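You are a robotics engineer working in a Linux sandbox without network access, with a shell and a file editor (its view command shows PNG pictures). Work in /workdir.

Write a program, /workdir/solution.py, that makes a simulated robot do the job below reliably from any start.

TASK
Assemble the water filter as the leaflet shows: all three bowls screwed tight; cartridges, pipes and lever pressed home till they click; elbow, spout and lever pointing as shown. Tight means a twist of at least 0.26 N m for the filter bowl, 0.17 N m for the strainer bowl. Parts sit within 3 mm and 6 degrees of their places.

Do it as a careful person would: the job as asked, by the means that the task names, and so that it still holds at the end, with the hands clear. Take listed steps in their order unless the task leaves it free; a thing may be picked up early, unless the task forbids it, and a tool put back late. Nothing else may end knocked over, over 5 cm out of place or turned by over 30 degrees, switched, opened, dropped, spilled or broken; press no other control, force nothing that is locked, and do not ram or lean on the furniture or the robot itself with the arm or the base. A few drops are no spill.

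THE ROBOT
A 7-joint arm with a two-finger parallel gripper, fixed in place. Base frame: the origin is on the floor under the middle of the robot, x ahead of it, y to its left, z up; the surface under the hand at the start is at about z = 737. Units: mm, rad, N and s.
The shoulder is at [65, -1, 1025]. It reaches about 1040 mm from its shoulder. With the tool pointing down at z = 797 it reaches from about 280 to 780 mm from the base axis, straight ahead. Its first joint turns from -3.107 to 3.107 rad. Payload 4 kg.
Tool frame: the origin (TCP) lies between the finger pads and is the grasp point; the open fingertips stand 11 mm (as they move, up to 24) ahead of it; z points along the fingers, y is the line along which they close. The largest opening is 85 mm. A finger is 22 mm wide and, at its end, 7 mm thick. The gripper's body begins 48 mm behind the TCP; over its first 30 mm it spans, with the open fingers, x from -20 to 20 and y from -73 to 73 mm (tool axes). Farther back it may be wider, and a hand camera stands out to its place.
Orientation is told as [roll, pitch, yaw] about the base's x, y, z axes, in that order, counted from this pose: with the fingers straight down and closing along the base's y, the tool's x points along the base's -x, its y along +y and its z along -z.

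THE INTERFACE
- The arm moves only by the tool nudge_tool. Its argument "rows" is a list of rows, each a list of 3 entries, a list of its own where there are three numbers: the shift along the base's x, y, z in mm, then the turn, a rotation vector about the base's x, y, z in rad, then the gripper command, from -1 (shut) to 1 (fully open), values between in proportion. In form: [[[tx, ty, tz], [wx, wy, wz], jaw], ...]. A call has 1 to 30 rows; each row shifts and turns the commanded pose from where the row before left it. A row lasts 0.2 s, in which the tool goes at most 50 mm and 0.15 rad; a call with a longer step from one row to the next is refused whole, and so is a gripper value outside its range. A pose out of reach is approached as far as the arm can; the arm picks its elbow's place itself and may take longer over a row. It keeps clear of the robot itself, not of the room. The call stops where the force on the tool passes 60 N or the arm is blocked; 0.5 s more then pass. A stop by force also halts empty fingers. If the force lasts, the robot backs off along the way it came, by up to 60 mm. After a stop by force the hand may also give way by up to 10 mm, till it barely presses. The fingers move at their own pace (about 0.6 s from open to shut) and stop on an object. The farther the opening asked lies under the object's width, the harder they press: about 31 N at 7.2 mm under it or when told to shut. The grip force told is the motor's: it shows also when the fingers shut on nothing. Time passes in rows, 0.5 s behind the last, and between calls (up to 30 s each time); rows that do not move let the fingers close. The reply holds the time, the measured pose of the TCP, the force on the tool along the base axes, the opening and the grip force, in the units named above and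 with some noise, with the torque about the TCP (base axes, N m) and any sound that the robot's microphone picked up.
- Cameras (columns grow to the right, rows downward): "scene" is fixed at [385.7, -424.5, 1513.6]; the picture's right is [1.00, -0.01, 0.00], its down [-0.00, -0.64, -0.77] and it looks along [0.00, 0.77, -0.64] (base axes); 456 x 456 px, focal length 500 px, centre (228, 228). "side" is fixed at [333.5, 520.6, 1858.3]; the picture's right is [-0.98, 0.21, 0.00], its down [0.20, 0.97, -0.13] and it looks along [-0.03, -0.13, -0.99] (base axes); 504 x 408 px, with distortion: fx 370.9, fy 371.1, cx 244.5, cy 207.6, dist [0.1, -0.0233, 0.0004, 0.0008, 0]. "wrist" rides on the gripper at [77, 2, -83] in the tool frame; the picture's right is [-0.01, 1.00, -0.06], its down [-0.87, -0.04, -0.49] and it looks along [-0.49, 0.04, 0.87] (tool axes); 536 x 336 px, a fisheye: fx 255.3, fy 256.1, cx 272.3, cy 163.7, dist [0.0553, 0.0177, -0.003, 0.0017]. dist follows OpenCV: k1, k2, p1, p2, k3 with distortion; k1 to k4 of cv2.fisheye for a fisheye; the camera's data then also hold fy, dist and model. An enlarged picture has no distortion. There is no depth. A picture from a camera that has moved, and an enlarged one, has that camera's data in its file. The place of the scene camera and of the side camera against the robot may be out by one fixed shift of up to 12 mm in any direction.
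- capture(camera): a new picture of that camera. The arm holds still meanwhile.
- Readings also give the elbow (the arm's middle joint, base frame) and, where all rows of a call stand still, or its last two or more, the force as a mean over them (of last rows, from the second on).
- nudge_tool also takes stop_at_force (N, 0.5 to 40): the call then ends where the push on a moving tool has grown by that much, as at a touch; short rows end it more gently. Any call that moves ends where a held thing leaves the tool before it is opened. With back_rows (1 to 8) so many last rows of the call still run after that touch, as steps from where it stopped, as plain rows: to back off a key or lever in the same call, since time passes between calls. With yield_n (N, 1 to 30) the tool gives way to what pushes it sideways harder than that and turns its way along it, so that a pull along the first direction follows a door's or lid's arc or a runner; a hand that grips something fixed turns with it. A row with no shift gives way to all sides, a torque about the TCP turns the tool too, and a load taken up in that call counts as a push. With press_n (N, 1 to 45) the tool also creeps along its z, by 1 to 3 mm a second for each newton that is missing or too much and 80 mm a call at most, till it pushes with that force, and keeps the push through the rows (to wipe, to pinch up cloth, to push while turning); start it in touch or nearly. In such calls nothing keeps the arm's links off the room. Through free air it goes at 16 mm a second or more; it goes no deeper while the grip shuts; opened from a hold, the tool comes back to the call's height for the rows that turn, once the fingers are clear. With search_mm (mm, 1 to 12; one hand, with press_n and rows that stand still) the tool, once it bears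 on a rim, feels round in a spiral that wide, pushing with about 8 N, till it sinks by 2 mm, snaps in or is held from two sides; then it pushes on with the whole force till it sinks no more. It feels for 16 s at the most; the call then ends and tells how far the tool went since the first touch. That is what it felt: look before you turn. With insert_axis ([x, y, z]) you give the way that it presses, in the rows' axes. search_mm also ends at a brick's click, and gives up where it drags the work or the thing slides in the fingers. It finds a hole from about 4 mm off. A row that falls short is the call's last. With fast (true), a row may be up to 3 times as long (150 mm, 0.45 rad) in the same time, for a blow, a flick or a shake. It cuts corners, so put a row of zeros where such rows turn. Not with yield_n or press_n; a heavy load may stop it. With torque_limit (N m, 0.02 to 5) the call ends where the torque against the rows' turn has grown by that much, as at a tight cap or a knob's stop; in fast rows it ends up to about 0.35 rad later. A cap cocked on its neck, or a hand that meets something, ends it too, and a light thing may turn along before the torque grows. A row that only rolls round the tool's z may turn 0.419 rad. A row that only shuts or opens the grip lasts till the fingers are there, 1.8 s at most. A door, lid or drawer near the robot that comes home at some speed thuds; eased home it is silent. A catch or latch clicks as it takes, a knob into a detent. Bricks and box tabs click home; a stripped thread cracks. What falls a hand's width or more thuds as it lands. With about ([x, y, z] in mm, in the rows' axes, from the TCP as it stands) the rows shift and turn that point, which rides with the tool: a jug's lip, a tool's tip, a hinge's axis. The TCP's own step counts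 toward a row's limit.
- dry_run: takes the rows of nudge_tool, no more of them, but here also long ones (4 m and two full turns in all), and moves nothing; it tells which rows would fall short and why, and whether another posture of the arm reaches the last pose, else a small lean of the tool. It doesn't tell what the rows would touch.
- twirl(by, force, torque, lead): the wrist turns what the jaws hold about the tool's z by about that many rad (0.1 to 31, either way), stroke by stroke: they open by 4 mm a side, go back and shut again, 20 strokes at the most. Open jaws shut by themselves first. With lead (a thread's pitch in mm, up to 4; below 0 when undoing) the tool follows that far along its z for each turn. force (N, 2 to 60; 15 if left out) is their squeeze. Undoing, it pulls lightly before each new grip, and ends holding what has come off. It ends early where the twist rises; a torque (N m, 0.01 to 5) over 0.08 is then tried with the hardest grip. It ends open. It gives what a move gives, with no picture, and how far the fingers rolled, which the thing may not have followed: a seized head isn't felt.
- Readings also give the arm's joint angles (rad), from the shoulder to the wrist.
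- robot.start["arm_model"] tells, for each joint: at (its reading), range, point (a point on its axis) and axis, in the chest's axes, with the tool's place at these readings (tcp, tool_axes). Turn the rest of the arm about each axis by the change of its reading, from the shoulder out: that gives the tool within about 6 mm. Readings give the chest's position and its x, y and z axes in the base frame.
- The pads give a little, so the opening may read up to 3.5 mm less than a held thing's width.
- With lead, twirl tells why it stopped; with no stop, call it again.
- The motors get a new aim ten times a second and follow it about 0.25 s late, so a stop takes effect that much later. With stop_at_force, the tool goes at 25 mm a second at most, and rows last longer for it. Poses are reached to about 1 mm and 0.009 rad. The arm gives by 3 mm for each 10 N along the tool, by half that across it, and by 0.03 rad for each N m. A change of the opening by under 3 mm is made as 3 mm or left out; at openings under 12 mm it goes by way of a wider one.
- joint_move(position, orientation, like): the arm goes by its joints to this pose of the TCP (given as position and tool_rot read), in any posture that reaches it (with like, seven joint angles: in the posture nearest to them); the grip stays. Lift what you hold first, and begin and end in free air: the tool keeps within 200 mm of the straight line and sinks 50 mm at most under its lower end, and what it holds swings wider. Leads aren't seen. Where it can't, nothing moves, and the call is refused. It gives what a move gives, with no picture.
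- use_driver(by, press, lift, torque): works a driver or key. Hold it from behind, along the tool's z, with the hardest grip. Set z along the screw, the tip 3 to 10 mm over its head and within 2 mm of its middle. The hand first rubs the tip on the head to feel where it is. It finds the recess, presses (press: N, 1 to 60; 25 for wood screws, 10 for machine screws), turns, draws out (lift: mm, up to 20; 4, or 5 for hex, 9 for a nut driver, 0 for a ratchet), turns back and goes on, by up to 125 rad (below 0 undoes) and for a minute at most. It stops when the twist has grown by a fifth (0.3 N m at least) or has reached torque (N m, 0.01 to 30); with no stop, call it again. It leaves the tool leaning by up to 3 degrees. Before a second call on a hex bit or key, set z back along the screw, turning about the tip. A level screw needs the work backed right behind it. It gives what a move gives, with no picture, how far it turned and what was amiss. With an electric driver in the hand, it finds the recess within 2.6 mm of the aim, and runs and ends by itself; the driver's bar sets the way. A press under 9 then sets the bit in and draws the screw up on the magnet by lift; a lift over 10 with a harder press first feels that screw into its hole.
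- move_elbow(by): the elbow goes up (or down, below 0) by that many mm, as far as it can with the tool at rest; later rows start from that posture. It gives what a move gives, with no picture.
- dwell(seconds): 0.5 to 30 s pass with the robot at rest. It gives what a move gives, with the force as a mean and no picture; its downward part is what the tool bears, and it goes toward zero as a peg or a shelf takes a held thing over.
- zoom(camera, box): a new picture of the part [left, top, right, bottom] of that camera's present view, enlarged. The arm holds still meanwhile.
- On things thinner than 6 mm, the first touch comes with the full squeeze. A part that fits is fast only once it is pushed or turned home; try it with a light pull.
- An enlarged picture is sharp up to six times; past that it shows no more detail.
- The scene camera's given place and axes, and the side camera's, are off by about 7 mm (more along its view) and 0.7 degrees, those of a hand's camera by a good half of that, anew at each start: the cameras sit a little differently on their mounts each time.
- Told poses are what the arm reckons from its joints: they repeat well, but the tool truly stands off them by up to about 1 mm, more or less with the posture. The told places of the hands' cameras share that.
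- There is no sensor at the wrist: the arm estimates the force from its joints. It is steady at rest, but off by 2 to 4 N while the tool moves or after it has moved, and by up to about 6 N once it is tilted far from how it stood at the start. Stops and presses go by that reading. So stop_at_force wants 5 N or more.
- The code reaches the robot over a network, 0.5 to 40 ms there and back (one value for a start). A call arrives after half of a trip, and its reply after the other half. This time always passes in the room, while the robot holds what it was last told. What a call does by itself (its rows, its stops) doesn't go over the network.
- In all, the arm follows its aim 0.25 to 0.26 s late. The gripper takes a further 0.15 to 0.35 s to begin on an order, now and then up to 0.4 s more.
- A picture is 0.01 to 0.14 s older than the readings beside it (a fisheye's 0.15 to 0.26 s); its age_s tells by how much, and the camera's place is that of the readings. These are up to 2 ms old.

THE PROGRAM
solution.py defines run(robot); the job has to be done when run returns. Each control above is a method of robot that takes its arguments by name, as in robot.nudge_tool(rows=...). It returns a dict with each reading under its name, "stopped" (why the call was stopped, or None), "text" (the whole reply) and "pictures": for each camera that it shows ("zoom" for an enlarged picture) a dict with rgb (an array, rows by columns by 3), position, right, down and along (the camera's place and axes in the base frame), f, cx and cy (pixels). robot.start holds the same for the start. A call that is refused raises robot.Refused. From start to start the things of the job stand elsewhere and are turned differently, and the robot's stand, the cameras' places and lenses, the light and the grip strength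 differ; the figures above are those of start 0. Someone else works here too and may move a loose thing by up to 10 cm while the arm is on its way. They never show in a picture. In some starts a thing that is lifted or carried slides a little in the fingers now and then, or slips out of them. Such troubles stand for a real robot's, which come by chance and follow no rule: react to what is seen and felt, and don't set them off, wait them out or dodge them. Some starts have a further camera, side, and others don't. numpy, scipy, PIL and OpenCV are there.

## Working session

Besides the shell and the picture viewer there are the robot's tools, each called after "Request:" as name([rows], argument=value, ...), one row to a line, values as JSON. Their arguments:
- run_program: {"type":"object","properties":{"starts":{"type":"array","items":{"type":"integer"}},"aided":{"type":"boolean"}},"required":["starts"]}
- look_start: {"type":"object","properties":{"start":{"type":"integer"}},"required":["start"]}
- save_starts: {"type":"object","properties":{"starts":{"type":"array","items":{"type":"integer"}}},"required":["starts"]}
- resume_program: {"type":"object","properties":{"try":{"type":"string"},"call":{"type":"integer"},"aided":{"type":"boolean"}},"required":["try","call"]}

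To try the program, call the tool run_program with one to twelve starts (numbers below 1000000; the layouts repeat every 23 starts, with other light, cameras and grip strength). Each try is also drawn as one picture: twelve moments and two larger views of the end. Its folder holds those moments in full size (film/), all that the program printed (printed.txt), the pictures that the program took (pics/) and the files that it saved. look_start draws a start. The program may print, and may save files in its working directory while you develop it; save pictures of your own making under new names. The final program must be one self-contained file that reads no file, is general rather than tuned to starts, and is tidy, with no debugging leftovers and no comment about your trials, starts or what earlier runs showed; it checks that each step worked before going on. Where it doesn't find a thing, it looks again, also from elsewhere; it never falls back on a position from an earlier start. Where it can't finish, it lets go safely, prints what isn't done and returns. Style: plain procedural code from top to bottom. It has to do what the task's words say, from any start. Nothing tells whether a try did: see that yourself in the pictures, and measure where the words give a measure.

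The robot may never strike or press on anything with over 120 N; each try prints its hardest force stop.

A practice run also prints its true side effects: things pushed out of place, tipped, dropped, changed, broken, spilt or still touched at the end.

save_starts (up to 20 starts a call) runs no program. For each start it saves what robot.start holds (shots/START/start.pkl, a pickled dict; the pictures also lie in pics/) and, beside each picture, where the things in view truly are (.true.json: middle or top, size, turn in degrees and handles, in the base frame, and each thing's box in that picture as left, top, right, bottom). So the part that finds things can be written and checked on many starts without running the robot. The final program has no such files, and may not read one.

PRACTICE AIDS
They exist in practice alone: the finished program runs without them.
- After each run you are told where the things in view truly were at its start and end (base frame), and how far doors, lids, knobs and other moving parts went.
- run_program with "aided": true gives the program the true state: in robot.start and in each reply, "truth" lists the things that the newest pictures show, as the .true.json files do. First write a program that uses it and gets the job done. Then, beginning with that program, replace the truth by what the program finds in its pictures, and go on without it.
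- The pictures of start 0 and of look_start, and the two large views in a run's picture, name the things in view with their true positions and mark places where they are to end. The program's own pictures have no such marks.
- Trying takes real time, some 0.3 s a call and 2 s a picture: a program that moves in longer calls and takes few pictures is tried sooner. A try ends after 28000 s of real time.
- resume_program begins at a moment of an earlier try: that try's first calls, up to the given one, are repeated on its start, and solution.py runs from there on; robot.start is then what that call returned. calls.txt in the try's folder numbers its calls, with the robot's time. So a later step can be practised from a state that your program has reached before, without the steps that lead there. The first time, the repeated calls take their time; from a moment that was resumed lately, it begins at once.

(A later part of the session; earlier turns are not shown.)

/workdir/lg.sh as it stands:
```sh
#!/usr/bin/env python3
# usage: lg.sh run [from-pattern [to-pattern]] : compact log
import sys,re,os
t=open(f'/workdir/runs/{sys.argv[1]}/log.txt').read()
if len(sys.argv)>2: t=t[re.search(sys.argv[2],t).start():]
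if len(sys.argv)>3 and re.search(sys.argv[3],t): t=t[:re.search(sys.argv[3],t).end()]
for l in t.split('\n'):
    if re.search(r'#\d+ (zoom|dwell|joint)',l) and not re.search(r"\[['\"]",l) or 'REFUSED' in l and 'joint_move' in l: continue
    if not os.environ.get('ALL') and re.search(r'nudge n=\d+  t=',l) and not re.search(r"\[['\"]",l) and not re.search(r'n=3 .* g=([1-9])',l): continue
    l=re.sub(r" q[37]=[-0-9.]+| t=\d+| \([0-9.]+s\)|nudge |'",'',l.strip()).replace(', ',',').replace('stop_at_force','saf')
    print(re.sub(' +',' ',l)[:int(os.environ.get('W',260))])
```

View /workdir/tmp/m.png

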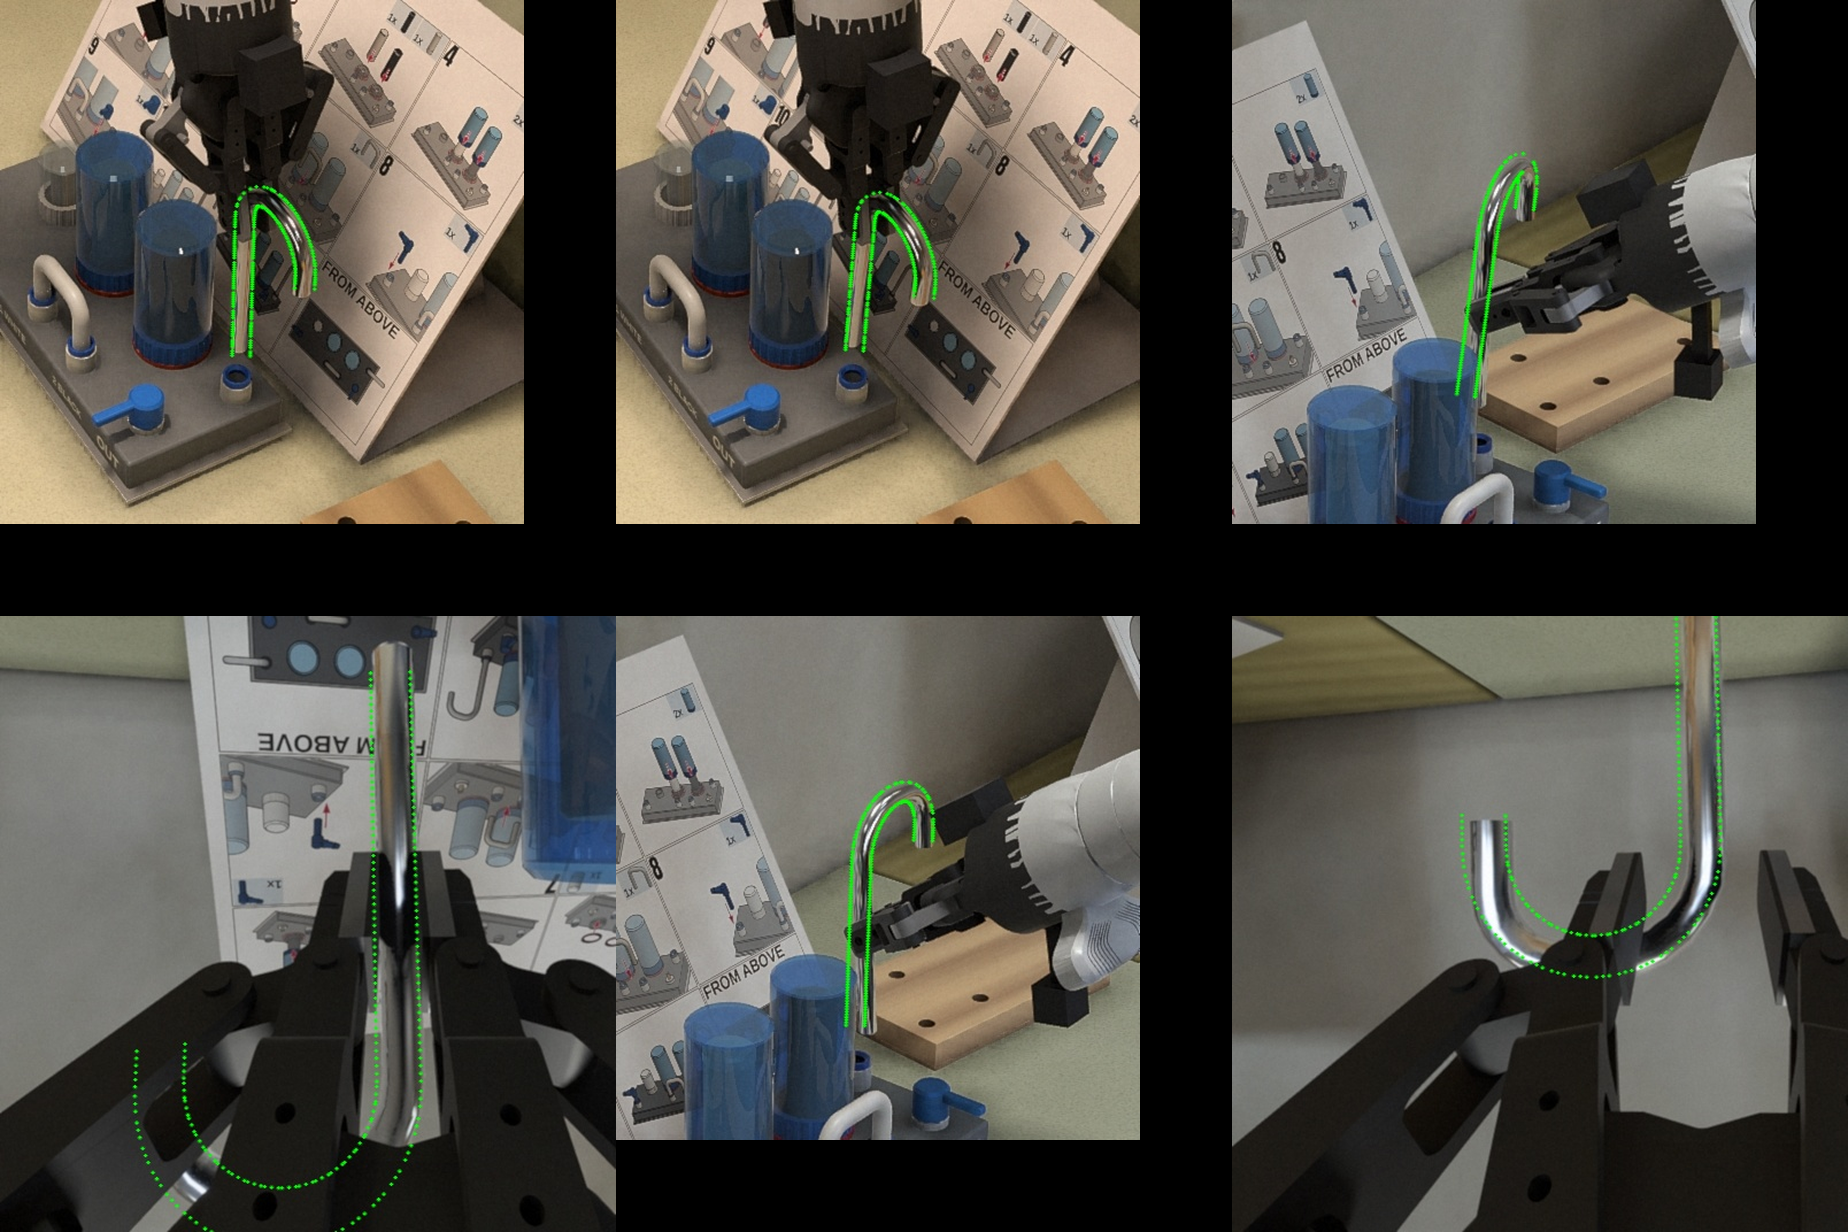

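```bash
cd /workdir && for s in 0 1 2 3 5 7; do echo "== $s"; ./lg.sh 017_start$s 'checkpoint 11' 2>/dev/null | grep -E '^fit (inspect|examine|reach|see)|^#.* n=3 .*g=[1-9]|^> (put|plan|press)' | head -11 | cut -c1-120; done; cat src/30_camera.py
```

```text
== 0
fit inspect v[706,709] q=0.71 d=[ 0.4 -0. 0.3] rot=[-0.0,-0.0,0.02]
> plan_moves curved spout [(0.0,tilt 0 w 12,True)] @709
fit reach_for v[714] q=0.73 d=[-0.2 -0.2 -0. ] rot=[0.0,-0.0,-0.0]
#716 n=3 p=[545.2,211.3,872.0] F=[-0.52,-1.05,0.13] M=[0.17,-0.01,0.17] w=11.8 g=31.3 
fit see_in_hand v[721,722] q=0.70 d=[-4.5 5. 11.8] rot=[-0.07,-0.06,-0.0]
fit see_in_hand v[725,726] q=0.73 d=[ 6.2 -5.8 -1.5] rot=[0.08,0.09,0.0]
fit see_in_hand v[729,730] q=0.68 d=[-3.8 3.7 9.5] rot=[-0.06,-0.07,-0.0]
fit see_in_hand v[733,734] q=0.67 d=[ 1.9 -1.9 -2.9] rot=[0.05,0.05,-0.0]
> put_on_seat False foot [ 5.7 0.4 71.8] @734
fit see_in_hand v[737,738] q=0.67 d=[ 0.1 0.1 -12.4] rot=[0.0,-0.0,-0.0]
fit see_in_hand v[741,742] q=0.69 d=[-0.1 0.3 -5.1] rot=[0.0,-0.0,-0.01]
== 1
fit inspect v[708,711] q=0.67 d=[1.3 0.9 0.1] rot=[0.0,-0.0,0.05]
> plan_moves curved spout [(0.0,tilt 0 w 12,True)] @711
fit reach_for v[716] q=0.64 d=[-0.1 -0.1 -0. ] rot=[-0.0,0.0,-0.0]
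#718 n=3 p=[658.7,223.9,871.5] F=[-1.03,-0.09,1.52] M=[0.26,-0.06,0.03] w=12.1 g=51.2 
fit see_in_hand v[722,723] q=0.73 d=[-0.1 -0.1 0.4] rot=[-0.01,-0.0,-0.01]
> put_on_seat True foot [ 0.5 0. 36.4] @728
> press True @730
fit examine v[736,739,740] q=0.75 d=[ 0.4 0.2 -0.3] rot=[-0.0,0.0,0.01]
== 2
fit inspect v[922,925] q=0.60 d=[-0.4 0.2 0.2] rot=[-0.0,-0.01,0.0]
> plan_moves curved spout [(1.9,tilt 60 w 12,True)] @925
fit inspect v[934,937] q=0.59 d=[1.1 1.3 0.1] rot=[-0.01,0.01,-0.0]
> plan_moves curved spout [(1.9,tilt 60 w 12,True)] @937
fit inspect v[946,949] q=0.58 d=[0.4 3.4 0.1] rot=[0.02,-0.0,0.1]
> plan_moves curved spout [(0.4,tilt 30 w 12,True)] @949
fit inspect v[958,961] q=0.65 d=[ 7.7 6.1 -0.8] rot=[-0.0,0.01,0.2]
> plan_moves curved spout [(0.2,tilt 30 w 12,True)] @961
fit reach_for v[966] q=0.61 d=[ 0.2 0.2 -0. ] rot=[-0.0,0.0,-0.0]
#968 n=3 p=[753.5,281.7,880.2] F=[-0.09,-0.87,-0.3] M=[-0.05,-0.08,0.12] w=12.1 g=52.2 
fit see_in_hand v[972,973] q=0.76 d=[ 3.6 -3.9 -4. ] rot=[0.02,0.02,-0.01]
== 3
fit inspect v[742,745] q=0.60 d=[ 2.5 2.8 -0. ] rot=[-0.02,0.0,0.04]
> plan_moves curved spout [(2.0,tilt 60 w 12,True)] @745
fit reach_for v[750] q=0.38 d=[ 0.3 -0.2 -0. ] rot=[-0.0,-0.0,0.0]
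#752 n=3 p=[762.3,193.5,829.8] F=[-0.77,2.13,-1.83] M=[0.06,-0.03,-0.02] w=11.6 g=50.6 
fit see_in_hand v[756,757] q=0.63 d=[-2.8 -3.3 4.7] rot=[0.09,-0.06,-0.01]
fit see_in_hand v[760,761] q=0.69 d=[ 0.4 0.4 -3. ] rot=[0.0,-0.01,-0.01]
fit see_in_hand v[770,771] q=0.70 d=[ 1.3 0.7 -0. ] rot=[-0.0,0.01,-0.0]
fit see_in_hand v[781,782] q=0.60 d=[-0. 0.2 0.2] rot=[-0.01,-0.0,0.0]
> put_on_seat True foot [-0.7 -1.2 38.1] @788
fit examine v[794,797,798] q=0.29 d=[ 0.1 -0.2 -0.4] rot=[0.0,0.0,0.01]
fit examine v[802,805,806] q=0.29 d=[-0.2 0.2 0.2] rot=[0.0,-0.0,0.02]
== 5
fit inspect v[647,650] q=0.72 d=[2. 0.6 1. ] rot=[-0.0,0.01,0.05]
> plan_moves curved spout [(0.1,tilt 15 w 12,True)] @650
fit reach_for v[655] q=0.64 d=[-0. -0.1 -0. ] rot=[-0.0,0.0,0.0]
#657 n=3 p=[770.4,28.0,884.3] F=[0.6,-0.44,-0.03] M=[0.11,0.09,0.04] w=12.0 g=70.8 
fit see_in_hand v[661,662] q=0.70 d=[-3.4 4.6 0.8] rot=[-0.06,-0.05,0.01]
fit see_in_hand v[665,666] q=0.70 d=[ 0.5 -0.2 -0.4] rot=[-0.0,0.0,0.01]
fit see_in_hand v[676,677] q=0.71 d=[ 0.1 -0. -0. ] rot=[-0.0,-0.0,0.0]
fit see_in_hand v[687,688] q=0.70 d=[-0.1 -0.2 -0. ] rot=[-0.0,-0.01,0.0]
fit see_in_hand v[698,699] q=0.74 d=[ 0. -0.1 0.1] rot=[0.01,-0.0,0.01]
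> put_on_seat False foot [-0.8 0.6 67.6] @706
fit see_in_hand v[710,711] q=0.69 d=[ 1.6 -2.5 -3.4] rot=[0.04,0.05,-0.02]
== 7
fit inspect v[670,673] q=0.66 d=[ 0.7 0.1 -0.4] rot=[-0.01,0.01,-0.0]
> plan_moves curved spout [(0.0,tilt 0 w 13,True)] @673
fit reach_for v[678] q=0.59 d=[-0. -0. -0.] rot=[-0.0,0.0,0.0]
#680 n=3 p=[551.3,168.5,887.8] F=[0.75,0.8,1.93] M=[-0.18,-0.06,-0.07] w=12.5 g=93.2 
fit see_in_hand v[684,685] q=0.65 d=[-0.3 0.1 -0. ] rot=[0.01,-0.0,-0.0]
> put_on_seat True foot [ 0.4 -0.1 36.6] @690
> press True @692
fit examine v[698,701,702] q=0.56 d=[1.6 2.6 4.2] rot=[0.0,0.0,0.09]
fit reach_for v[708] q=0.51 d=[-0.1 -0.2 0. ] rot=[0.0,-0.0,-0.0]
#710 n=3 p=[446.4,247.1,925.7] F=[1.86,2.49,1.22] M=[0.06,0.25,-0.31] w=12.5 g=93.7 
fit see_in_hand v[713,714] q=0.58 d=[-8.5 8.1 11.6] rot=[-0.04,-0.04,0.01]
# ---------------------------------------------------------------- the cameras

def camera_pose(picture):
    return pose(picture["position"], frame(picture["along"], picture["right"]))


def fisheye_pixel(lens, ray):
    angle = np.arctan2(np.hypot(ray[0], ray[1]), ray[2])
    bent = angle * np.polyval([*lens["dist"][::-1], 1.0], angle ** 2)
    return np.array([lens["cx"], lens["cy"]]) + bent * unit(ray[:2]) * [lens["f"], lens["fy"]]


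def enlarge(job, camera, middle, half):
    """A view of the square round a pixel of a camera."""
    size = np.array(job.lenses[camera]["rgb"].shape[1::-1])
    half = np.clip(half, size.max() / 13, size.min() / 2.4)
    middle = np.clip(middle, half, size - half)
    square = [int(v) for v in np.round([*(middle - half), *(middle + half)])]
    picture = job.robot.zoom(camera=camera, box=square)["pictures"]["zoom"]
    told = camera_pose(picture)
    elbow, wrist = job.reply["elbow"], carry(job.tool, -job.arm.hand_length * Z)
    arm = [cylinder(job.arm.points[1], elbow, 50), cylinder(elbow, wrist, 48)] if camera == "scene" else []
    return Record(rgb=np.asarray(picture["rgb"], np.uint8), told=told, pose=told @ job.corrections[camera], f=picture["f"],
                  centre=np.array([picture["cx"], picture["cy"]]) - 0.5, tool=job.tool, opening=job.opening, arm=arm)


def snap(job, point, radius):
    """The hand camera's view of a ball round a point, from where the hand is."""
    lens, ray = job.lenses["wrist"], carry(inverse(job.tool @ job.mount), point)
    return enlarge(job, "wrist", fisheye_pixel(lens, ray), lens["f"] * np.arctan2(radius, np.linalg.norm(ray)))


def snap_from_afar(job, point, radius):
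    """The scene camera's view of a ball round a point."""
    lens = job.lenses["scene"]
    ray = carry(inverse(camera_pose(lens) @ job.corrections["scene"]), point)
    return enlarge(job, "scene", [lens["cx"], lens["cy"]] + lens["f"] * ray[:2] / ray[2], lens["f"] * radius / ray[2])


def second_view(job, point, radius):
    """A list with the scene camera's view of a point, or an empty one if that camera couldn't be aligned."""
    return [snap_from_afar(job, point, radius)] if job.scene_aligned else []


def project(view, points):
    local = (np.asarray(points) - view.pose[:3, 3]) @ view.pose[:3, :3]
    return view.centre + view.f * local[..., :2] / np.maximum(local[..., 2:], 1.0)


def rays(view, pixels):
    flat = (np.asarray(pixels, float) - view.centre) / view.f
    return unit(np.concatenate([flat, np.ones_like(flat[..., :1])], -1) @ view.pose[:3, :3].T)


def on_level(view, pixels, level):
    ray = rays(view, pixels)
    return view.pose[:3, 3] + ray * (level - view.pose[2, 3]) / np.minimum(ray[..., 2:], -0.05)


def look_at(job, point, radius, distance, toward=Z, spin=None, screens=()):
    """Takes the camera to see a point, from as near to the direction `toward` as it can."""
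    sight = frame([-0.24, 0, 0.97], X)
    leans = [(0.0, 0.0)] + [(lean, k * np.pi / 4) for lean in (0.2, 0.4, 0.65) for k in range(8)]
    poses, costs = [], []
    for lean, side in leans:
        back = frame(toward, X) @ turn(heading(side) * lean) @ Z
        hidden = blocked(screens, point + back * distance, point + ring_points(radius / 2, 0, 12)).mean()
        for extra in (0, 50, 120):
            for roll in np.arange(12) * np.pi / 6 if spin is None else spin + np.array([0, -0.3, 0.3]):
                axes = frame(-back, heading(roll)) @ sight.T
                poses.append(pose(point + back * (distance + extra) - axes @ job.mount[:3, 3], axes))
                costs.append(lean * 4 + extra / 60 + hidden * 6)
    poses = np.array(poses)
    joints, slack = joints_for(job.arm, poses)
    costs = costs + np.abs(joints - job.joints).max(1) * 0.4 + np.maximum(0.6 - slack, 0) * 3
    usable = np.flatnonzero(slack > 0.1)
    usable = usable[travel_gaps(job, joints[usable]) > 25] if len(usable) else usable
    for k in usable[np.argsort(costs[usable])][:4]:
        if travel(job, poses[k]):
            rest(job)
            return snap(job, point, radius)
    return None


def begin(robot):
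    """Everything that the program knows, as it stands at the start."""
    job = Record(robot=robot, arm=read_arm(robot.start), lenses=robot.start["pictures"], scene_aligned=False,
                 corrections={"wrist": np.eye(4), "scene": np.eye(4)}, jaw=1.0, clicks=0, held=None,
                 load=np.zeros((0, 4)), solids={}, level=737.0, scale=1.0, parts={}, chance=np.random.default_rng(0))
    note(job, robot.start)
    job.mount = inverse(job.tool) @ camera_pose(job.lenses["wrist"])
    rest(job)
    return job
```

```bash
cd /workdir && sed -n '/checkpoint 11/,$p' runs/017_start2/log.txt | sed -n 10,62p | grep -v zoom | cut -c1-330 | sed -e 's/ M=\[[^]]*\]//' -e 's/ w=.* q7=[-0-9.]*//' ; sed -n 100,242p src/20_arm.py
```

```text
  fit inspect v[922, 925] q=0.60 d=[-0.4  0.2  0.2] rot=[-0.0, -0.01, 0.0]
> plan_moves curved spout [(1.9, 'tilt 60 w 12', True)] @925
   #926 nudge n=3  t=2012 p=[757.7, 182.2, 988.6] F=[0.59, -1.99, 0.22]  (2.0s)
   #927 joint n=0 dq=0.03 dp=[ 0.5 -0.7  0.7] t=2016 p=[721.8, 207.7, 1100.0] F=[0.6, -0.9, -0.2]  (1.7s)
   #928 joint n=0 dq=0.03 dp=[ 8.1  0.5 31. ] t=2020 p=[766.8, 238.2, 918.8] F=[4.7, -3.7, 30.1]  (2.3s)
> travel  False @928
> reach_for curved spout None @928
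> grasp curved spout False @928
   #929 joint n=0 dq=0.01 dp=[-0.4  0.2 -0. ] t=2026 p=[699.3, 154.3, 1158.1] F=[-0.7, -2.2, 0.4]  (4.1s)
   #930 dwell n=0 {'seconds': 0.5} t=2027 p=[699.5, 154.5, 1157.9] F=[-0.69, -2.06, 0.48]  (0.5s)
   #932 joint n=0 dq=0.03 dp=[-0.1  0.2  0. ] t=2034 p=[758.6, 193.0, 992.3] F=[-0.7, -0.2, 0.6]  (3.4s)
   #933 dwell n=0 {'seconds': 0.5} t=2035 p=[758.6, 192.9, 992.2] F=[-0.63, -0.22, 0.53]  (0.5s)
   #935 joint n=0 dq=0.05 dp=[-0.3  0.   0.2] t=2040 p=[737.2, 107.5, 904.7] F=[-1.7, 0.9, 1.6]  (2.2s)
   #936 dwell n=0 {'seconds': 0.5} t=2041 p=[737.2, 107.6, 905.0] F=[-1.63, 0.94, 1.62]  (0.6s)
  fit inspect v[934, 937] q=0.59 d=[1.1 1.3 0.1] rot=[-0.01, 0.01, -0.0]
> plan_moves curved spout [(1.9, 'tilt 60 w 12', True)] @937
   #938 nudge n=3  t=2044 p=[737.2, 107.6, 904.9] F=[-1.63, 0.95, 1.61]  (1.3s)
   #939 joint n=0 dq=0.04 dp=[-0.4  0.2  1. ] t=2046 p=[739.9, 107.0, 1127.6] F=[0.3, -3.0, 0.2]  (0.9s)
   #940 joint n=0 dq=0.06 dp=[10.3 -2.4 35.1] t=2054 p=[767.5, 234.4, 924.7] F=[3.4, -5.0, 34.6]  (4.0s)
> travel  False @940
> reach_for curved spout None @940
> grasp curved spout False @940
   #941 joint n=0 dq=0.02 dp=[-0.   0.5  0.4] t=2060 p=[700.7, 155.9, 1158.6] F=[-1.3, -1.7, 0.1]  (3.9s)
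   #942 dwell n=0 {'seconds': 0.5} t=2061 p=[700.7, 155.9, 1158.3] F=[-1.22, -1.68, 0.12]  (0.4s)
   #944 joint n=0 dq=0.02 dp=[-0.2 -0.1  0.6] t=2068 p=[760.1, 194.3, 993.2] F=[-0.5, -1.4, -1.2]  (2.9s)
   #945 dwell n=0 {'seconds': 0.5} t=2069 p=[760.1, 194.3, 993.2] F=[-0.44, -1.42, -1.31]  (0.4s)
   #947 joint n=0 dq=0.05 dp=[-0.   0.1 -0.1] t=2073 p=[738.7, 109.1, 905.4] F=[-0.8, 0.3, 1.4]  (2.1s)
   #948 dwell n=0 {'seconds': 0.5} t=2074 p=[738.8, 108.9, 905.5] F=[-1.73, 0.03, 1.7]  (0.4s)
  fit inspect v[946, 949] q=0.58 d=[0.4 3.4 0.1] rot=[0.02, -0.0, 0.1]
> plan_moves curved spout [(0.4, 'tilt 30 w 12', True)] @949
   #950 nudge n=3  t=2078 p=[738.8, 108.9, 905.6] F=[-1.76, 0.02, 1.69]  (1.3s)
   #951 joint n=0 dq=0.04 dp=[0.1 0.1 0.1] t=2081 p=[673.7, 41.5, 1069.9] F=[-1.1, -3.6, -0.5]  (1.6s)
   #952 joint n=0 dq=0.05 dp=[11.9 -5.4 37.4] t=2088 p=[770.7, 233.3, 925.7] F=[6.1, -7.7, 35.5]  (3.9s)
> travel  False @952
> reach_for curved spout None @952
> grasp curved spout False @952
   #953 joint n=0 dq=0.00 dp=[-0.2  0.6  0.1] t=2093 p=[700.9, 159.3, 1158.4] F=[0.2, -1.7, -0.7]  (3.7s)
   #954 dwell n=0 {'seconds': 0.5} t=2094 p=[701.0, 159.3, 1158.1] F=[0.2, -1.72, -0.67]  (0.6s)
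  fit recheck pipe rack v[955] q=0.20 d=[-0.2 -0.6  0. ] rot=[-0.0, -0.0, 0.01]
   #956 joint n=0 dq=0.03 dp=[ 0.2 -0.2 -0.1] t=2103 p=[742.8, 217.1, 991.3] F=[-0.7, -2.1, 0.1]  (3.5s)
   #957 dwell n=0 {'seconds': 0.5} t=2104 p=[742.8, 217.6, 991.4] F=[0.53, -1.58, 0.04]  (0.4s)
   #959 joint n=0 dq=0.04 dp=[-0.3  0.2 -0.6] t=2108 p=[721.8, 137.5, 905.4] F=[-1.2, -0.7, 0.1]  (2.1s)
   #960 dwell n=0 {'seconds': 0.5} t=2109 p=[721.9, 137.3, 905.6] F=[-0.47, -0.82, 0.79]  (0.4s)
    for name, solids in job.solids.items():
        for solid in [] if name in ignore else solids:
            near = distance_to(solid, middles) - reach < gaps
            if near.any():
                gaps[near] = np.minimum(gaps[near], (distance_to(solid, points[near]) - balls[:, 3]).min(1))
    return gaps


def forearm_gaps(job, joints):
    link = chain(job.arm.axes, job.arm.points, joints[:, :4])[3]
    balls = np.column_stack([np.linspace(job.arm.points[3], job.arm.wrist, 6), np.full(6, 60.0)])
    return gaps_of(job, balls, link)


def travel_gaps(job, joints):
    balls = np.vstack([finger_balls(job.opening), hand_balls(job, job.opening), job.load])
    return np.minimum(gaps_of(job, balls, tool_at(job.arm, joints)), forearm_gaps(job, joints))


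def note(job, reply, aim=None):
    """Keeps the readings of a reply, and the commanded pose, from which the next rows count."""
    job.reply = reply
    job.tool = pose(reply["position"], Rotation.from_euler("xyz", reply["tool_rot"]).as_matrix() @ FINGERS_DOWN)
    job.opening = float(np.clip(reply["width"], 0, FULL_OPENING))
    job.force = np.array(reply.get("mean force", reply["wrist_force"]))
    job.joints = np.array(reply["joint angles"])
    job.clicks += sum(line.startswith("heard") and "snap" in line for line in reply["text"].splitlines())
    job.aim = job.tool
    if aim is not None and not reply["stopped"]:
        shift, vector = difference(job.tool, aim)
        if np.linalg.norm(shift) < 2:
            job.aim = pose(job.tool[:3, 3] + 0.7 * shift, turn(0.7 * vector) @ job.tool[:3, :3])
    return reply


def follow(job, way, still=0, **options):
    """Leads the tool through a list of poses, then rests for some rows. False if it was stopped."""
    way = list(way) + [way[-1]] * still
    for first in range(0, len(way), 28):
        rows, last = [], job.aim
        for aim in way[first:first + 28]:
            for step in straight_way(last, aim, 49.0, 0.148):
                shift, vector = difference(last, step)
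                rows.append([shift.round(3).tolist(), vector.round(5).tolist(), job.jaw])
                last = step
        if note(job, job.robot.nudge_tool(rows=rows[:30], **options), last)["stopped"]:
            return False
    return True


def glide(job, target, step=25.0, still=0, **options):
    return follow(job, straight_way(job.tool, target, step), still, **options)


def joint_way(start, end):
    return np.linspace(start, end, int(np.abs((end - start) / [0.02, 0.02, 0.05, 0.025, 0.04, 0.04, 0.08]).max()) + 2)


def stations(job, joints, scattered):
    """Joint angles above some given ones and nearer to the robot, by which a way may lead."""
    tool = tool_at(job.arm, joints[None])[0]
    inward = -unit((tool[:3, 3] - job.arm.points[0]) * [1, 1, 0])
    poses = [shifted(tool, Z * up + inward * back) for up, back in ((50, 0), (120, 0), (60, 90), (160, 110))]
    for up in np.linspace(10, 220, scattered):
        shift, vector = job.chance.normal(size=(2, 3)) * (up + 30)
        poses.append(shifted(turned_about(tool, tool[:3, 3], vector / 900), Z * up + shift / 7 + inward * up / 5))
    for reach, height in ((450, 260), (400, 420)):
        place = job.arm.points[0] * [1, 1, 0] - inward * reach + Z * (job.level + height)
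        poses.append(pose(place, frame(-Z, tool[:3, 0])))
    nodes = joints_for(job.arm, np.array(poses))[0]
    nodes[:-2] = joints + wrap(nodes[:-2] - joints)
    nodes = np.vstack([nodes, joints - np.outer([0.15, 0.35], np.eye(7)[1])])
    nodes[:, [3, 5]] = np.maximum(nodes[:, [3, 5]], 0.28)
    return np.clip(nodes, job.arm.range[:, 0] + 0.07, job.arm.range[:, 1] - 0.07)


def plan_way(job, target):
    """The joint angles at the corners of a clear way to a tool pose, or None. A narrow way is the second choice."""
    (end,), (slack,) = joints_for(job.arm, target[None])
    for scattered, least in ((0, ROOM / 2), (40, 4.0)) if slack >= 0 else ():
        nodes = np.vstack([job.joints, end, stations(job, job.joints, scattered), stations(job, end, scattered)])
        room = np.minimum(travel_gaps(job, nodes) - 2, ROOM)
        kept = (room >= least) | (np.arange(len(nodes)) < 2)
        way = shortest_way(job, nodes[kept], room[kept], least / 25)
        if way is not None:
            return way
    return None


def shortest_way(job, nodes, room, widening):
    """The nodes of the shortest way from the first to the second, with at least each node's room round it."""
    cost = np.abs((nodes[:, None] - nodes) * [1, 1, 0.4, 0.8, 0.5, 0.5, 0.3]).max(-1) + 0.05 + (ROOM - room) / ROOM
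    clear = set()
    for _ in range(400):
        before = dijkstra(cost, indices=0, return_predecessors=True)[1]
        if before[1] < 0:
            break
        legs, node = [], 1
        while node:
            legs.insert(0, (before[node], node))
            node = before[node]
        if clear.issuperset(legs):
            return nodes[[b for _, b in legs]]
        a, b = next(leg for leg in legs if leg not in clear)
        way = joint_way(nodes[a], nodes[b])
        grown = widening * np.arange(len(way))
        if (travel_gaps(job, way) < np.minimum(np.minimum(room[a] + grown, room[b] + grown[::-1]), ROOM)).any():
            cost[a, b] = cost[b, a] = np.inf
        else:
            clear.add((a, b))
    return None


def swing_to(job, joints):
    """Goes straight to some joint angles: by the joints, or where that is refused, piece by piece by rows."""
    tool = tool_at(job.arm, joints[None])[0]
    angles = Rotation.from_matrix(tool[:3, :3] @ FINGERS_DOWN).as_euler("xyz")
    way = tool_at(job.arm, joint_way(job.joints, joints))[:0:-2][::-1]
    for piece in np.array_split(way, min(len(way), 4)):
        try:
            note(job, job.robot.joint_move(position=tool[:3, 3].tolist(), orientation=angles.tolist(),
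                                           like=joints.tolist()), tool)
            break
        except job.robot.Refused:
            if not follow(job, piece):
                break
    shift, vector = difference(job.tool, tool)
    return not job.reply["stopped"] and np.linalg.norm(shift) < 12 and np.linalg.norm(vector) < 0.06


def travel(job, target):
    """Takes the hand and its load to a pose through free air. False if it doesn't get there."""
    way = plan_way(job, target)
    if way is None and travel_gaps(job, job.joints[None])[0] < ROOM:
        glide(job, shifted(job.aim, Z * 45), stop_at_force=9)
        way = plan_way(job, target)
    return way is not None and all(swing_to(job, joints) for joints in way)


def rest(job, seconds=0.5):
    note(job, job.robot.dwell(seconds=seconds), job.aim)
```

```bash
cd /workdir && cat src/80_grip.py && sed -n 62,99p src/20_arm.py
```

```text
# ---------------------------------------------------------------- choosing grips

def grips_at(points, closing, width, tilts, depths, cost=0.0, round_about=None):
    """Rows (point, approach, closing line, width, depth, cost); the tilt is counted from the part's -z, else its -x.

    On a round piece, the grips are also rolled a little about its axis.
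    """
    first = -X if closing[2] > 0.5 else -Z
    rolls = [0 * Z] if round_about is None else np.outer([0, -0.22, 0.22, -0.44, 0.44], round_about)
    return [[*point, *(turn(roll) @ turn(closing * np.radians(tilt)) @ first), *(turn(roll) @ closing * side), width, depth,
             cost + (max(depths) - depth) / 12 + abs(tilt) / 200 + np.linalg.norm(roll)]
            for point in points for roll in rolls for tilt in tilts for depth in depths for side in (-1, 1)]


def grip_table(name):
    fan, both_ways = range(0, 181, 15), range(-180, 180, 15)
    if "ring" in name:
        return grips_at([Z * 2], Y, 56.2, [0, 12, 24], [1.5, 4])
    if "cartridge" in name:
        return grips_at([Z * 22, Z * 48, Z * 62, Z * 76], Y, 31.2, fan, [5, 9, 13])
    if "filter bowl" in name:
        return grips_at([Z * 30, Z * 54, Z * 70, Z * 86], Y, 53.4, fan, [10, 17])
    if "strainer bowl" in name:
        return grips_at([Z * 30, Z * 40], Y, 36.6, fan, [6, 10, 14]) + grips_at([Z * 27], Z, 54, [0], [8], 1.0)
    if "gauze" in name:
        return grips_at([Z * 14, Z * 32], Y, 19.6, fan, [1, 4, 7]) + grips_at([Z * 22], Z, 44, [0], [5], 1.0)
    if "link" in name:
        return (grips_at([Z * 58], Y, 12, range(-45, 46, 15), [6, 9])
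                + grips_at([Z * 38], X, 68, both_ways, [1, 4], 1.0) + grips_at([Z * 58], Z, 12, both_ways, [1, 4], 1.0))
    if "elbow" in name:
        return (grips_at([Z * 46], Y, 18, range(-45, 46, 15), [9], 0.0, Z)
                + grips_at([(14.1, 0, 46)], X, 46.2, both_ways, [0, 3, 6], 0.3)
                + grips_at([Z * 12, Z * 22], X, 11.6, both_ways, [-1, 2, 4], 0.8, Z)
                + grips_at([(29, 0, 46)], Z, 10.6, both_ways, [-1, 2, 5], 0.8, X))
    if "lever" in name:
        hub = [grips_at([Z * 12], turn(Z * aside) @ Y, 23.8, both_ways, [3, 7], abs(aside)) for aside in np.arange(-4, 5) / 4]
        return sum(hub, grips_at([(13.9, 0, 16)], X, 51.6, both_ways, [3, 8], 1.0))
    return (grips_at([(2, 0, 122)], Y, 12, range(-30, 91, 15), [14]) + grips_at([Z * 70], X, 12, both_ways, [1, 4], 1.0)
            + grips_at([(33, 0, 152)], Z, 12, both_ways, [1, 4], 1.5))


def clears_part(job, kind, hold, opening):
    """Whether the hand, at a pose in a part's frame, is clear of that part."""
    balls = np.vstack([hand_balls(job, opening), finger_balls(opening)])
    return min((distance_to(solid, carry(hold, balls[:, :3])) - balls[:, 3]).min() for solid in kind.solids) > 1


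def grips_of(job, part):
    """The grips of a part. `hold` is the tool's pose in the part's frame, `point` lies between the pads."""
    if not hasattr(part.kind, "grips"):
        part.kind.grips = []
        for row in np.array(grip_table(part.name)):
            point, approach, closing, width = row[:3] * job.scale, row[3:6], row[6:9], row[9] * job.scale
            hold = pose(point + approach * (row[10] - fingertip(width)), frame(approach, np.cross(closing, approach)))
            if clears_part(job, part.kind, hold, width + 4):
                part.kind.grips.append(Record(hold=hold, point=point, width=width, cost=row[11], askew=None))
    return part.kind.grips


def grips_for_corner(job, part):
    """More grips for a part in a tight place: at finer tilts, and begun askew, so that the fingers turn it straight."""
    grips, up = [], part.pose[2, :3]
    for grip in grips_of(job, part):
        if part.kind.round or grip.hold[:3, 2] @ up < -0.7:
            for tilt, skew in lattice((-1, 2), (-5, 6) if grip.width < 14 and abs(up[2]) < 0.5 else (0, 1)) * [0.087, 0.14]:
                hold = turned_about(grip.hold, grip.point, grip.hold[:3, 1] * tilt)
                askew = Record(hold=turned_about(hold, grip.point, up * skew), cost=grip.cost + 3 * abs(skew),
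                               width=grip.width / np.cos(skew) + 22 * np.tan(abs(skew)))
                if clears_part(job, part.kind, askew.hold, askew.width + 8):
                    grips.append(Record(hold=hold, width=grip.width, cost=grip.cost, askew=askew))
    return grips


def way_out(tools):
    """The steepest way up that keeps to the plane between the fingers."""
    return unit(Z - tools[..., :3, 1] * tools[..., 2:3, 1])


def pose_costs(job, part, tools, width, leeway=0.0):
    """How awkward each tool pose is for taking or leaving a part; infinite where it can't be done.

    With `leeway`, the hand may come that many mm nearer to things.
    """
    costs = np.full(len(tools), np.inf)
    opening = min(width + 9, FULL_OPENING)
    fingers, hand = np.vstack([finger_balls(width), finger_balls(opening)]), hand_balls(job, opening)
    lowest = carry(tools, fingers[:, :3])[..., 2].min(1) - job.level
    left = np.flatnonzero((tools[:, 2, 2] < 0.1) & (np.abs(tools[:, 2, 1]) < 0.55) & (lowest > 0.2 - leeway))
    if not len(left):
        return costs
    joints, slack = joints_for(job.arm, tools[left])
    total = 2 * np.maximum(0.45 - slack, 0) + np.maximum(np.abs(joints[:, 6]) - 2.2, 0) + 2 * np.abs(tools[left, 2, 1])
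    total += np.maximum(1.5 - lowest[left], 0)
    clear = (slack > 0.08 - 0.02 * leeway) & (forearm_gaps(job, joints) > 10 - 2 * leeway)
    for rise in (0, 60, 20, 40):
        left, total = left[clear], total[clear]
        if not len(left):
            return costs
        raised = tools[left]
        raised[:, :3, 3] += way_out(raised) * rise
        near = gaps_of(job, fingers, raised, (part.name, "table"))
        far = gaps_of(job, hand, raised, (part.name,))
        total += 0.25 * np.maximum(1 - near / 8, 0) + 0.4 * np.maximum(1 - far / 22, 0) ** 2
        total += np.maximum(1.5 - near, 0) + 0.5 * np.maximum(4 - far, 0)
        clear = (near > 0.3 - leeway) & (far > 1 - leeway) & (joints_for(job.arm, raised)[1] > 0.06 - 0.02 * leeway)
    balls = np.vstack([fingers, hand])
    for solid in job.clutter:
        total += np.clip(-(distance_to(solid, carry(tools[left], balls[:, :3])) - balls[:, 3]).min(1) / 8, 0, 4)
    costs[left[clear]] = total[clear]
    return costs


def grip_costs(job, part, grips, poses, extra=0.0):
    """For each of some poses of a part and each grip, the cost of having the hand there."""
    costs = np.zeros((len(poses), len(grips)))
    widths = np.array([grip.width for grip in grips])
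    for width in set(widths):
        tools = np.array(poses)[:, None] @ np.array([grip.hold for grip in grips])[widths == width]
        costs[:, widths == width] = pose_costs(job, part, tools.reshape(-1, 4, 4), width).reshape(len(poses), -1)
    return costs + np.reshape(extra, (-1, 1)) + np.array([grip.cost for grip in grips]) / 2


def likenesses(part, where):
    """The poses that can't be told from this one."""
    return spins(where, 24 if part.kind.round else 1)


def free_spots(job, part):
    """Three places on the worktop, at an easy reach, where a part may be laid down."""
    points = carry(job.worktop, lattice(*zip(job.extent[0] + 65, job.extent[1] - 65, (15, 15)), (4, 5)))
    solids = [solid for name, solids in job.solids.items() if name not in ("table", part.name) for solid in solids]
    room = np.min([distance_to(solid, points) for solid in solids], 0)
    merit = np.minimum(room, part.kind.size + 45) - 0.15 * np.abs(np.hypot(points[:, 0], points[:, 1]) - 520)
    spots = []
    for _ in range(3):
        spots.append(points[merit.argmax()] - 4 * Z)
        merit[np.linalg.norm(points - spots[-1], axis=1) < 90] = -np.inf
    return spots


def lowest_point(kind, poses):
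    return (carry(poses, kind.balls[:, :3])[..., 2] - kind.balls[:, 3]).min(-1)


def rests_at(job, part, spot):
    """The poses in which a part may be laid down at a spot, clear of all else."""
    poses = np.array([pose(spot, turn(Z * yaw)) @ lie for lie in part.kind.rests[:2]
                      for yaw in np.arange(0, 6.2, 7 if part.kind.round and abs(lie[2, 2]) > 0.9 else np.pi / 4)])
    grounded = lowest_point(part.kind, poses) < job.level + 2
    return poses[grounded & (gaps_of(job, part.kind.balls, poses, ("table", part.name)) > 8)]


def best_moves(grips, starts, take, goals, leave):
    total = take.min(0) + leave.min(0)
    return [Record(cost=total[k], grip=grips[k], start=starts[take[:, k].argmin()], goal=goals[leave[:, k].argmin()],
                   final=True) for k in np.argsort(total)[:6] if np.isfinite(total[k])]


def plan_moves(job, part, goals, extra=0.0):
    """Ways to take a part to one of some poses, or to a rest from where that is easier; the best first.

    With no goals, ways to take it to a free spot.
    """
    grips, starts = grips_of(job, part), likenesses(part, part.pose)
    take = grip_costs(job, part, grips, starts)
    if take.min() > 1.8:
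        more = grips_for_corner(job, part)
        costs = grip_costs(job, part, [grip.askew for grip in more], starts)
        best = np.argsort(costs.min(0))[:30]
        grips, take = grips + [more[k] for k in best], np.hstack([take, costs[:, best]])
    leave = grip_costs(job, part, grips, goals, extra) if goals else np.zeros((1, len(grips)))
    useful = np.flatnonzero(np.isfinite(take.min(0)) | np.isfinite(leave.min(0)))
    grips, take, leave = [grips[k] for k in useful], take[:, useful], leave[:, useful]
    moves = best_moves(grips, starts, take, goals, leave) if goals else []
    for spot in free_spots(job, part):
        if min((move.cost for move in moves), default=np.inf) < 2.6 or np.isinf(take).all():
            break
        for where in rests_at(job, part, spot):
            between = likenesses(part, where)
            there = grip_costs(job, part, grips, between)
            for move in best_moves(grips, starts, take, between, there)[:1]:
                move.cost, move.final = move.cost + (there.min(0) + leave.min(0)).min() + 1.0, False
                moves.append(move)
    return sorted((move for move in moves if np.isfinite(move.cost)), key=lambda move: move.cost)


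    return joints, np.where(np.linalg.norm(wrist - reached, axis=1) < 0.5, slack, -1.0)


def fingertip(opening):
    """How far the fingertips stand ahead of the TCP at an opening."""
    return np.sqrt(57.5 ** 2 - (opening / 2 - 5.7) ** 2) - 33.0


def finger_balls(opening):
    """Balls (x, y, z, radius) that cover the two fingertips, in the tool frame."""
    tip, half = fingertip(opening), opening / 2
    profile = [(0, 0), (7, 0), (0, 9), (10, 9), (0, 18), (13, 18), (0, 28), (14, 28), (0, 38), (16, 38)]
    return np.array([[x, side * (half + out), tip - back, 0.0]
                     for side in (-1, 1) for x in (-11, 0, 11) for out, back in profile])


def hand_balls(job, opening):
    """Balls that cover the hand behind its fingertips, with its camera and the wrist."""
    tip, half = fingertip(opening), opening / 2
    outer = np.linspace((half + 25.5, tip - 51), (55.5 + opening / 12, -63.5 - opening * 0.28), 6)
    inner = [*np.linspace((half + 7.5, tip - 44.5), (13, -77), 5), (5, -66), (30, -80), (46, -84)]
    balls = [[x, side * y, z, 7] for side in (-1, 1) for links, wide in ((outer, 7), (inner, 13))
             for y, z in links for x in (-wide, 0, wide)]
    balls += [[0, 0, z, 42] for z in range(-110, -290, -25)] + [[0, 0, -310, 65]]
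    balls += [[-46, y, z, 16] for y in (-9, 9) for z in (-82, -98, -114)]
    balls += [[64, y, -155, 26] for y in (-30, 0, 30)]
    balls += [[*carry(job.mount, -12 * Z), 25], [55, 0, -112, 20]]
    return np.array(balls, float)


# ---------------------------------------------------------------- moving the arm

def gaps_of(job, balls, tools, ignore=()):
    """For each tool pose, the least gap between the balls and the room; wide gaps aren't told apart."""
    middle = balls[:, :3].mean(0)
    reach = (np.linalg.norm(balls[:, :3] - middle, axis=1) + balls[:, 3]).max()
    points, middles = carry(tools, balls[:, :3]), carry(tools, [middle])[:, 0]
    gaps = np.full(len(tools), 2 * ROOM)
```

```bash
cd /workdir && for s in 2 3 1; do echo "== $s"; grep -B2 -A2 "stop_at_force': 40" runs/017_start$s/log.txt | grep -vE 'zoom|^--|fit ' | sed -e 's/ q3=.*q7=[-0-9.]*//' -e 's/nudge //' -e 's/ t=[0-9]*//' -e "s/'stop_at_force'/saf/" -e 's/the force on the tool changed by as much as was asked/FORCE/' -e 's/; the commanded pose now lies on the rows/;/' -e 's/, /,/g' | grep -E 'saf: 40|^> p' | cut -c4-250 | head -46; done
```

```text
== 2
ut_on_seat  True foot [ 0.1 -0.  44.1] @169
#170 n=28 {saf: 40} p=[447.5,427.5,863.1] F=[-5.9,-5.0,32.0] M=[-0.37,0.33,0.16] w=33.2 g=53.0 ['heard: snap'] (16.2s)
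ress  True @171
ut_on_seat  True foot [ 0.3  0.3 44.5] @210
#211 n=28 {saf: 40} p=[531.0,354.6,863.6] F=[-5.9,-8.6,29.5] M=[-0.33,0.15,-0.33] w=33.2 g=52.6 ['heard: snap'] (16.9s)
ress  True @212
ut_on_seat  True foot [-0.2  0.  36.3] @547
#548 n=23 {saf: 40} p=[448.3,340.9,854.5] F=[-5.4,-5.9,29.1] M=[-0.2,0.48,0.02] w=12.1 g=52.6  (13.8s)
ress  False @549
#570 n=22 {saf: 40} p=[448.4,340.3,851.8] F=[-6.9,-7.4,30.2] M=[0.0,0.14,-0.08] w=12.1 g=53.1  (12.7s)
ress  False @571
#585 n=21 {saf: 40} p=[448.7,340.8,865.1] F=[-4.2,-3.9,29.3] M=[-0.22,0.33,-0.18] w=0.0 g=43.1  (13.2s)
ress  False @586
#606 n=23 {saf: 40} p=[448.1,340.3,851.2] F=[-6.5,-4.8,29.8] M=[-0.36,0.36,-0.03] w=12.1 g=53.2  (17.0s)
ress  False @607
#622 n=21 {saf: 40} p=[448.8,341.0,864.3] F=[-5.9,-6.9,26.7] M=[0.22,0.08,-0.11] w=0.0 g=42.5 ['heard: snap'] (13.2s)
ress  True @623
#722 n=24 {saf: 40} p=[327.4,450.4,840.0] F=[-5.7,-11.1,35.3] M=[-0.69,0.14,-0.08] w=18.4 g=52.6  (20.9s)
ress  False @723
#737 n=24 {saf: 40} p=[327.8,449.8,859.7] F=[-3.9,-9.1,34.9] M=[-0.27,0.33,0.02] w=0.0 g=43.0  (14.6s)
ress  False @738
#758 n=23 {saf: 40} p=[328.7,448.1,839.7] F=[-3.3,-9.3,34.1] M=[-0.25,0.13,0.01] w=18.4 g=52.7  (19.7s)
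ress  False @759
#773 n=23 {saf: 40} p=[329.1,450.0,859.9] F=[-3.6,-6.8,34.4] M=[-0.21,0.26,0.01] w=0.0 g=42.4  (17.0s)
ress  False @774
#794 n=25 {saf: 40} p=[327.5,448.9,838.4] F=[-6.1,-6.1,35.5] M=[-0.37,0.07,-0.08] w=18.4 g=52.9 ['heard: snap'] (22.0s)
ress  True @795
ut_on_seat  True foot [-0.   0.2 43.4] @831
#832 n=24 {saf: 40} p=[533.0,286.0,814.5] F=[-11.8,-7.7,36.5] M=[-0.16,0.1,0.01] w=24.8 g=52.2  (19.6s)
ress  False @833
#854 n=24 {saf: 40} p=[532.2,284.6,813.5] F=[-10.3,-6.3,34.7] M=[-0.22,0.18,0.0] w=24.8 g=52.4  (21.6s)
ress  False @855
#869 n=24 {saf: 40} p=[533.0,285.1,829.8] F=[-9.8,-8.0,33.6] M=[0.0,0.32,-0.11] w=0.0 g=42.9  (17.2s)
ress  False @870
#890 n=23 {saf: 40} p=[532.7,285.0,814.0] F=[-10.1,-4.1,32.6] M=[-0.41,0.13,-0.13] w=24.8 g=52.4  (19.6s)
ress  False @891
#905 n=24 {saf: 40} p=[533.0,285.2,829.0] F=[-11.3,-7.5,33.3] M=[-0.02,0.08,-0.04] w=0.0 g=42.4 ['heard: snap'] (15.9s)
ress  True @906
ut_on_seat  True foot [ 0.8  1.2 36.5] @982
#983 n=23 {saf: 40} p=[578.9,335.5,910.1] F=[-1.5,-7.6,24.1] M=[-0.21,0.59,-0.1] w=12.1 g=52.3 ['heard: snap'] (16.6s)
ress  True @984
== 3
ut_on_seat  True foot [ 0.6  0.5 44.2] @155
#156 n=28 {saf: 40} p=[486.9,362.6,846.9] F=[-6.0,-2.6,28.6] M=[-0.66,-0.02,-0.2] w=30.7 g=50.5 ['heard: snap'] (17.3s)
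ress  True @157
ut_on_seat  True foot [ 1.5  0.3 45.3] @197
#198 n=28 {saf: 40} p=[561.4,291.5,818.0] F=[-0.8,-4.0,-1.1] M=[0.24,0.14,-0.21] w=32.0 g=50.6 ["stopped in row 25: FORCE; the commanded pose now lies on the row's line,as far along as the tool got"] (18.9s)
ress  False @199
#215 n=27 {saf: 40} p=[558.7,305.5,902.6] F=[-1.9,-1.5,29.9] M=[-0.19,0.21,-0.1] w=0.0 g=40.9  (15.7s)
ress  False @216
#229 n=26 {saf: 40} p=[557.8,305.1,899.0] F=[-3.8,-1.4,26.7] M=[-0.24,0.08,0.04] w=0.0 g=40.3 ['heard: snap'] (16.0s)
ress  True @230
ut_on_seat  True foot [-0.3 -0.1 35.8] @587
#588 n=22 {saf: 40} p=[480.8,290.0,853.2] F=[-8.7,-5.6,29.4] M=[-0.3,0.22,0.07] w=11.6 g=50.8 ['heard: snap'] (16.6s)
ress  True @589
#649 n=24 {saf: 40} p=[379.9,408.4,838.5] F=[-8.4,-9.5,27.5] M=[-0.45,0.23,-0.13] w=17.5 g=50.3 ['heard: snap'] (31.1s)
ress  True @650
ut_on_seat  True foot [-0.2 -0.  42.3] @687
#688 n=22 {saf: 40} p=[551.7,223.3,814.7] F=[-6.9,-0.3,27.2] M=[-0.34,0.3,0.05] w=23.1 g=50.7  (21.5s)
ress  False @689
#710 n=23 {saf: 40} p=[553.7,226.9,812.1] F=[-8.5,-2.0,26.8] M=[-0.27,0.18,-0.11] w=23.8 g=50.4  (26.3s)
ress  False @711
#725 n=23 {saf: 40} p=[554.5,227.0,831.4] F=[-10.9,-4.1,32.5] M=[-0.38,0.21,0.1] w=0.0 g=40.8 ['heard: snap'] (23.9s)
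ress  True @726
== 1
ut_on_seat  True foot [ 0.3  0.2 44.4] @157
#158 n=28 {saf: 40} p=[357.7,360.9,847.1] F=[-3.4,-2.2,39.7] M=[-0.1,0.86,0.01] w=31.9 g=49.9 ['heard: snap'] (19.0s)
ress  True @159
ut_on_seat  True foot [ 0.  -0.7 43.7] @202
#203 n=27 {saf: 40} p=[430.2,287.3,829.2] F=[-1.1,-3.6,30.2] M=[0.11,0.41,0.29] w=31.7 g=50.2 ['heard: snap'] (19.8s)
ress  True @204
ut_on_seat  True foot [ 0.8 -0.1 37.8] @532
#533 n=25 {saf: 40} p=[359.2,275.7,842.5] F=[2.4,-0.7,2.9] M=[0.02,-0.03,0.28] w=12.1 g=51.2 ['heard: snap',"stopped in row 24: FORCE; the commanded pose now lies on the row's line,as far along as the tool got"] (19.1s)
ress  True @534
#621 n=24 {saf: 40} p=[241.6,386.1,830.1] F=[-2.2,-2.3,1.6] M=[-0.15,-0.13,0.01] w=18.5 g=50.4 ['heard: snap',"stopped in row 23: FORCE; the commanded pose now lies on the row's line,as far along as the tool got"] (19.5s)
ress  True @622
#690 n=24 {saf: 40} p=[441.5,210.5,800.7] F=[-3.7,-0.6,-0.9] M=[-0.05,-0.44,-0.23] w=24.4 g=50.7 ['heard: snap',"stopped in row 22: FORCE; the commanded pose now lies on the row's line,as far along as the tool got"] (20.1s)
ress  True @691
ut_on_seat  True foot [ 0.5  0.  36.4] @728
#729 n=23 {saf: 40} p=[495.2,264.9,901.6] F=[-10.5,-6.0,33.5] M=[-0.24,-0.06,0.05] w=12.1 g=50.5 ['heard: snap'] (20.7s)
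ress  True @730
```

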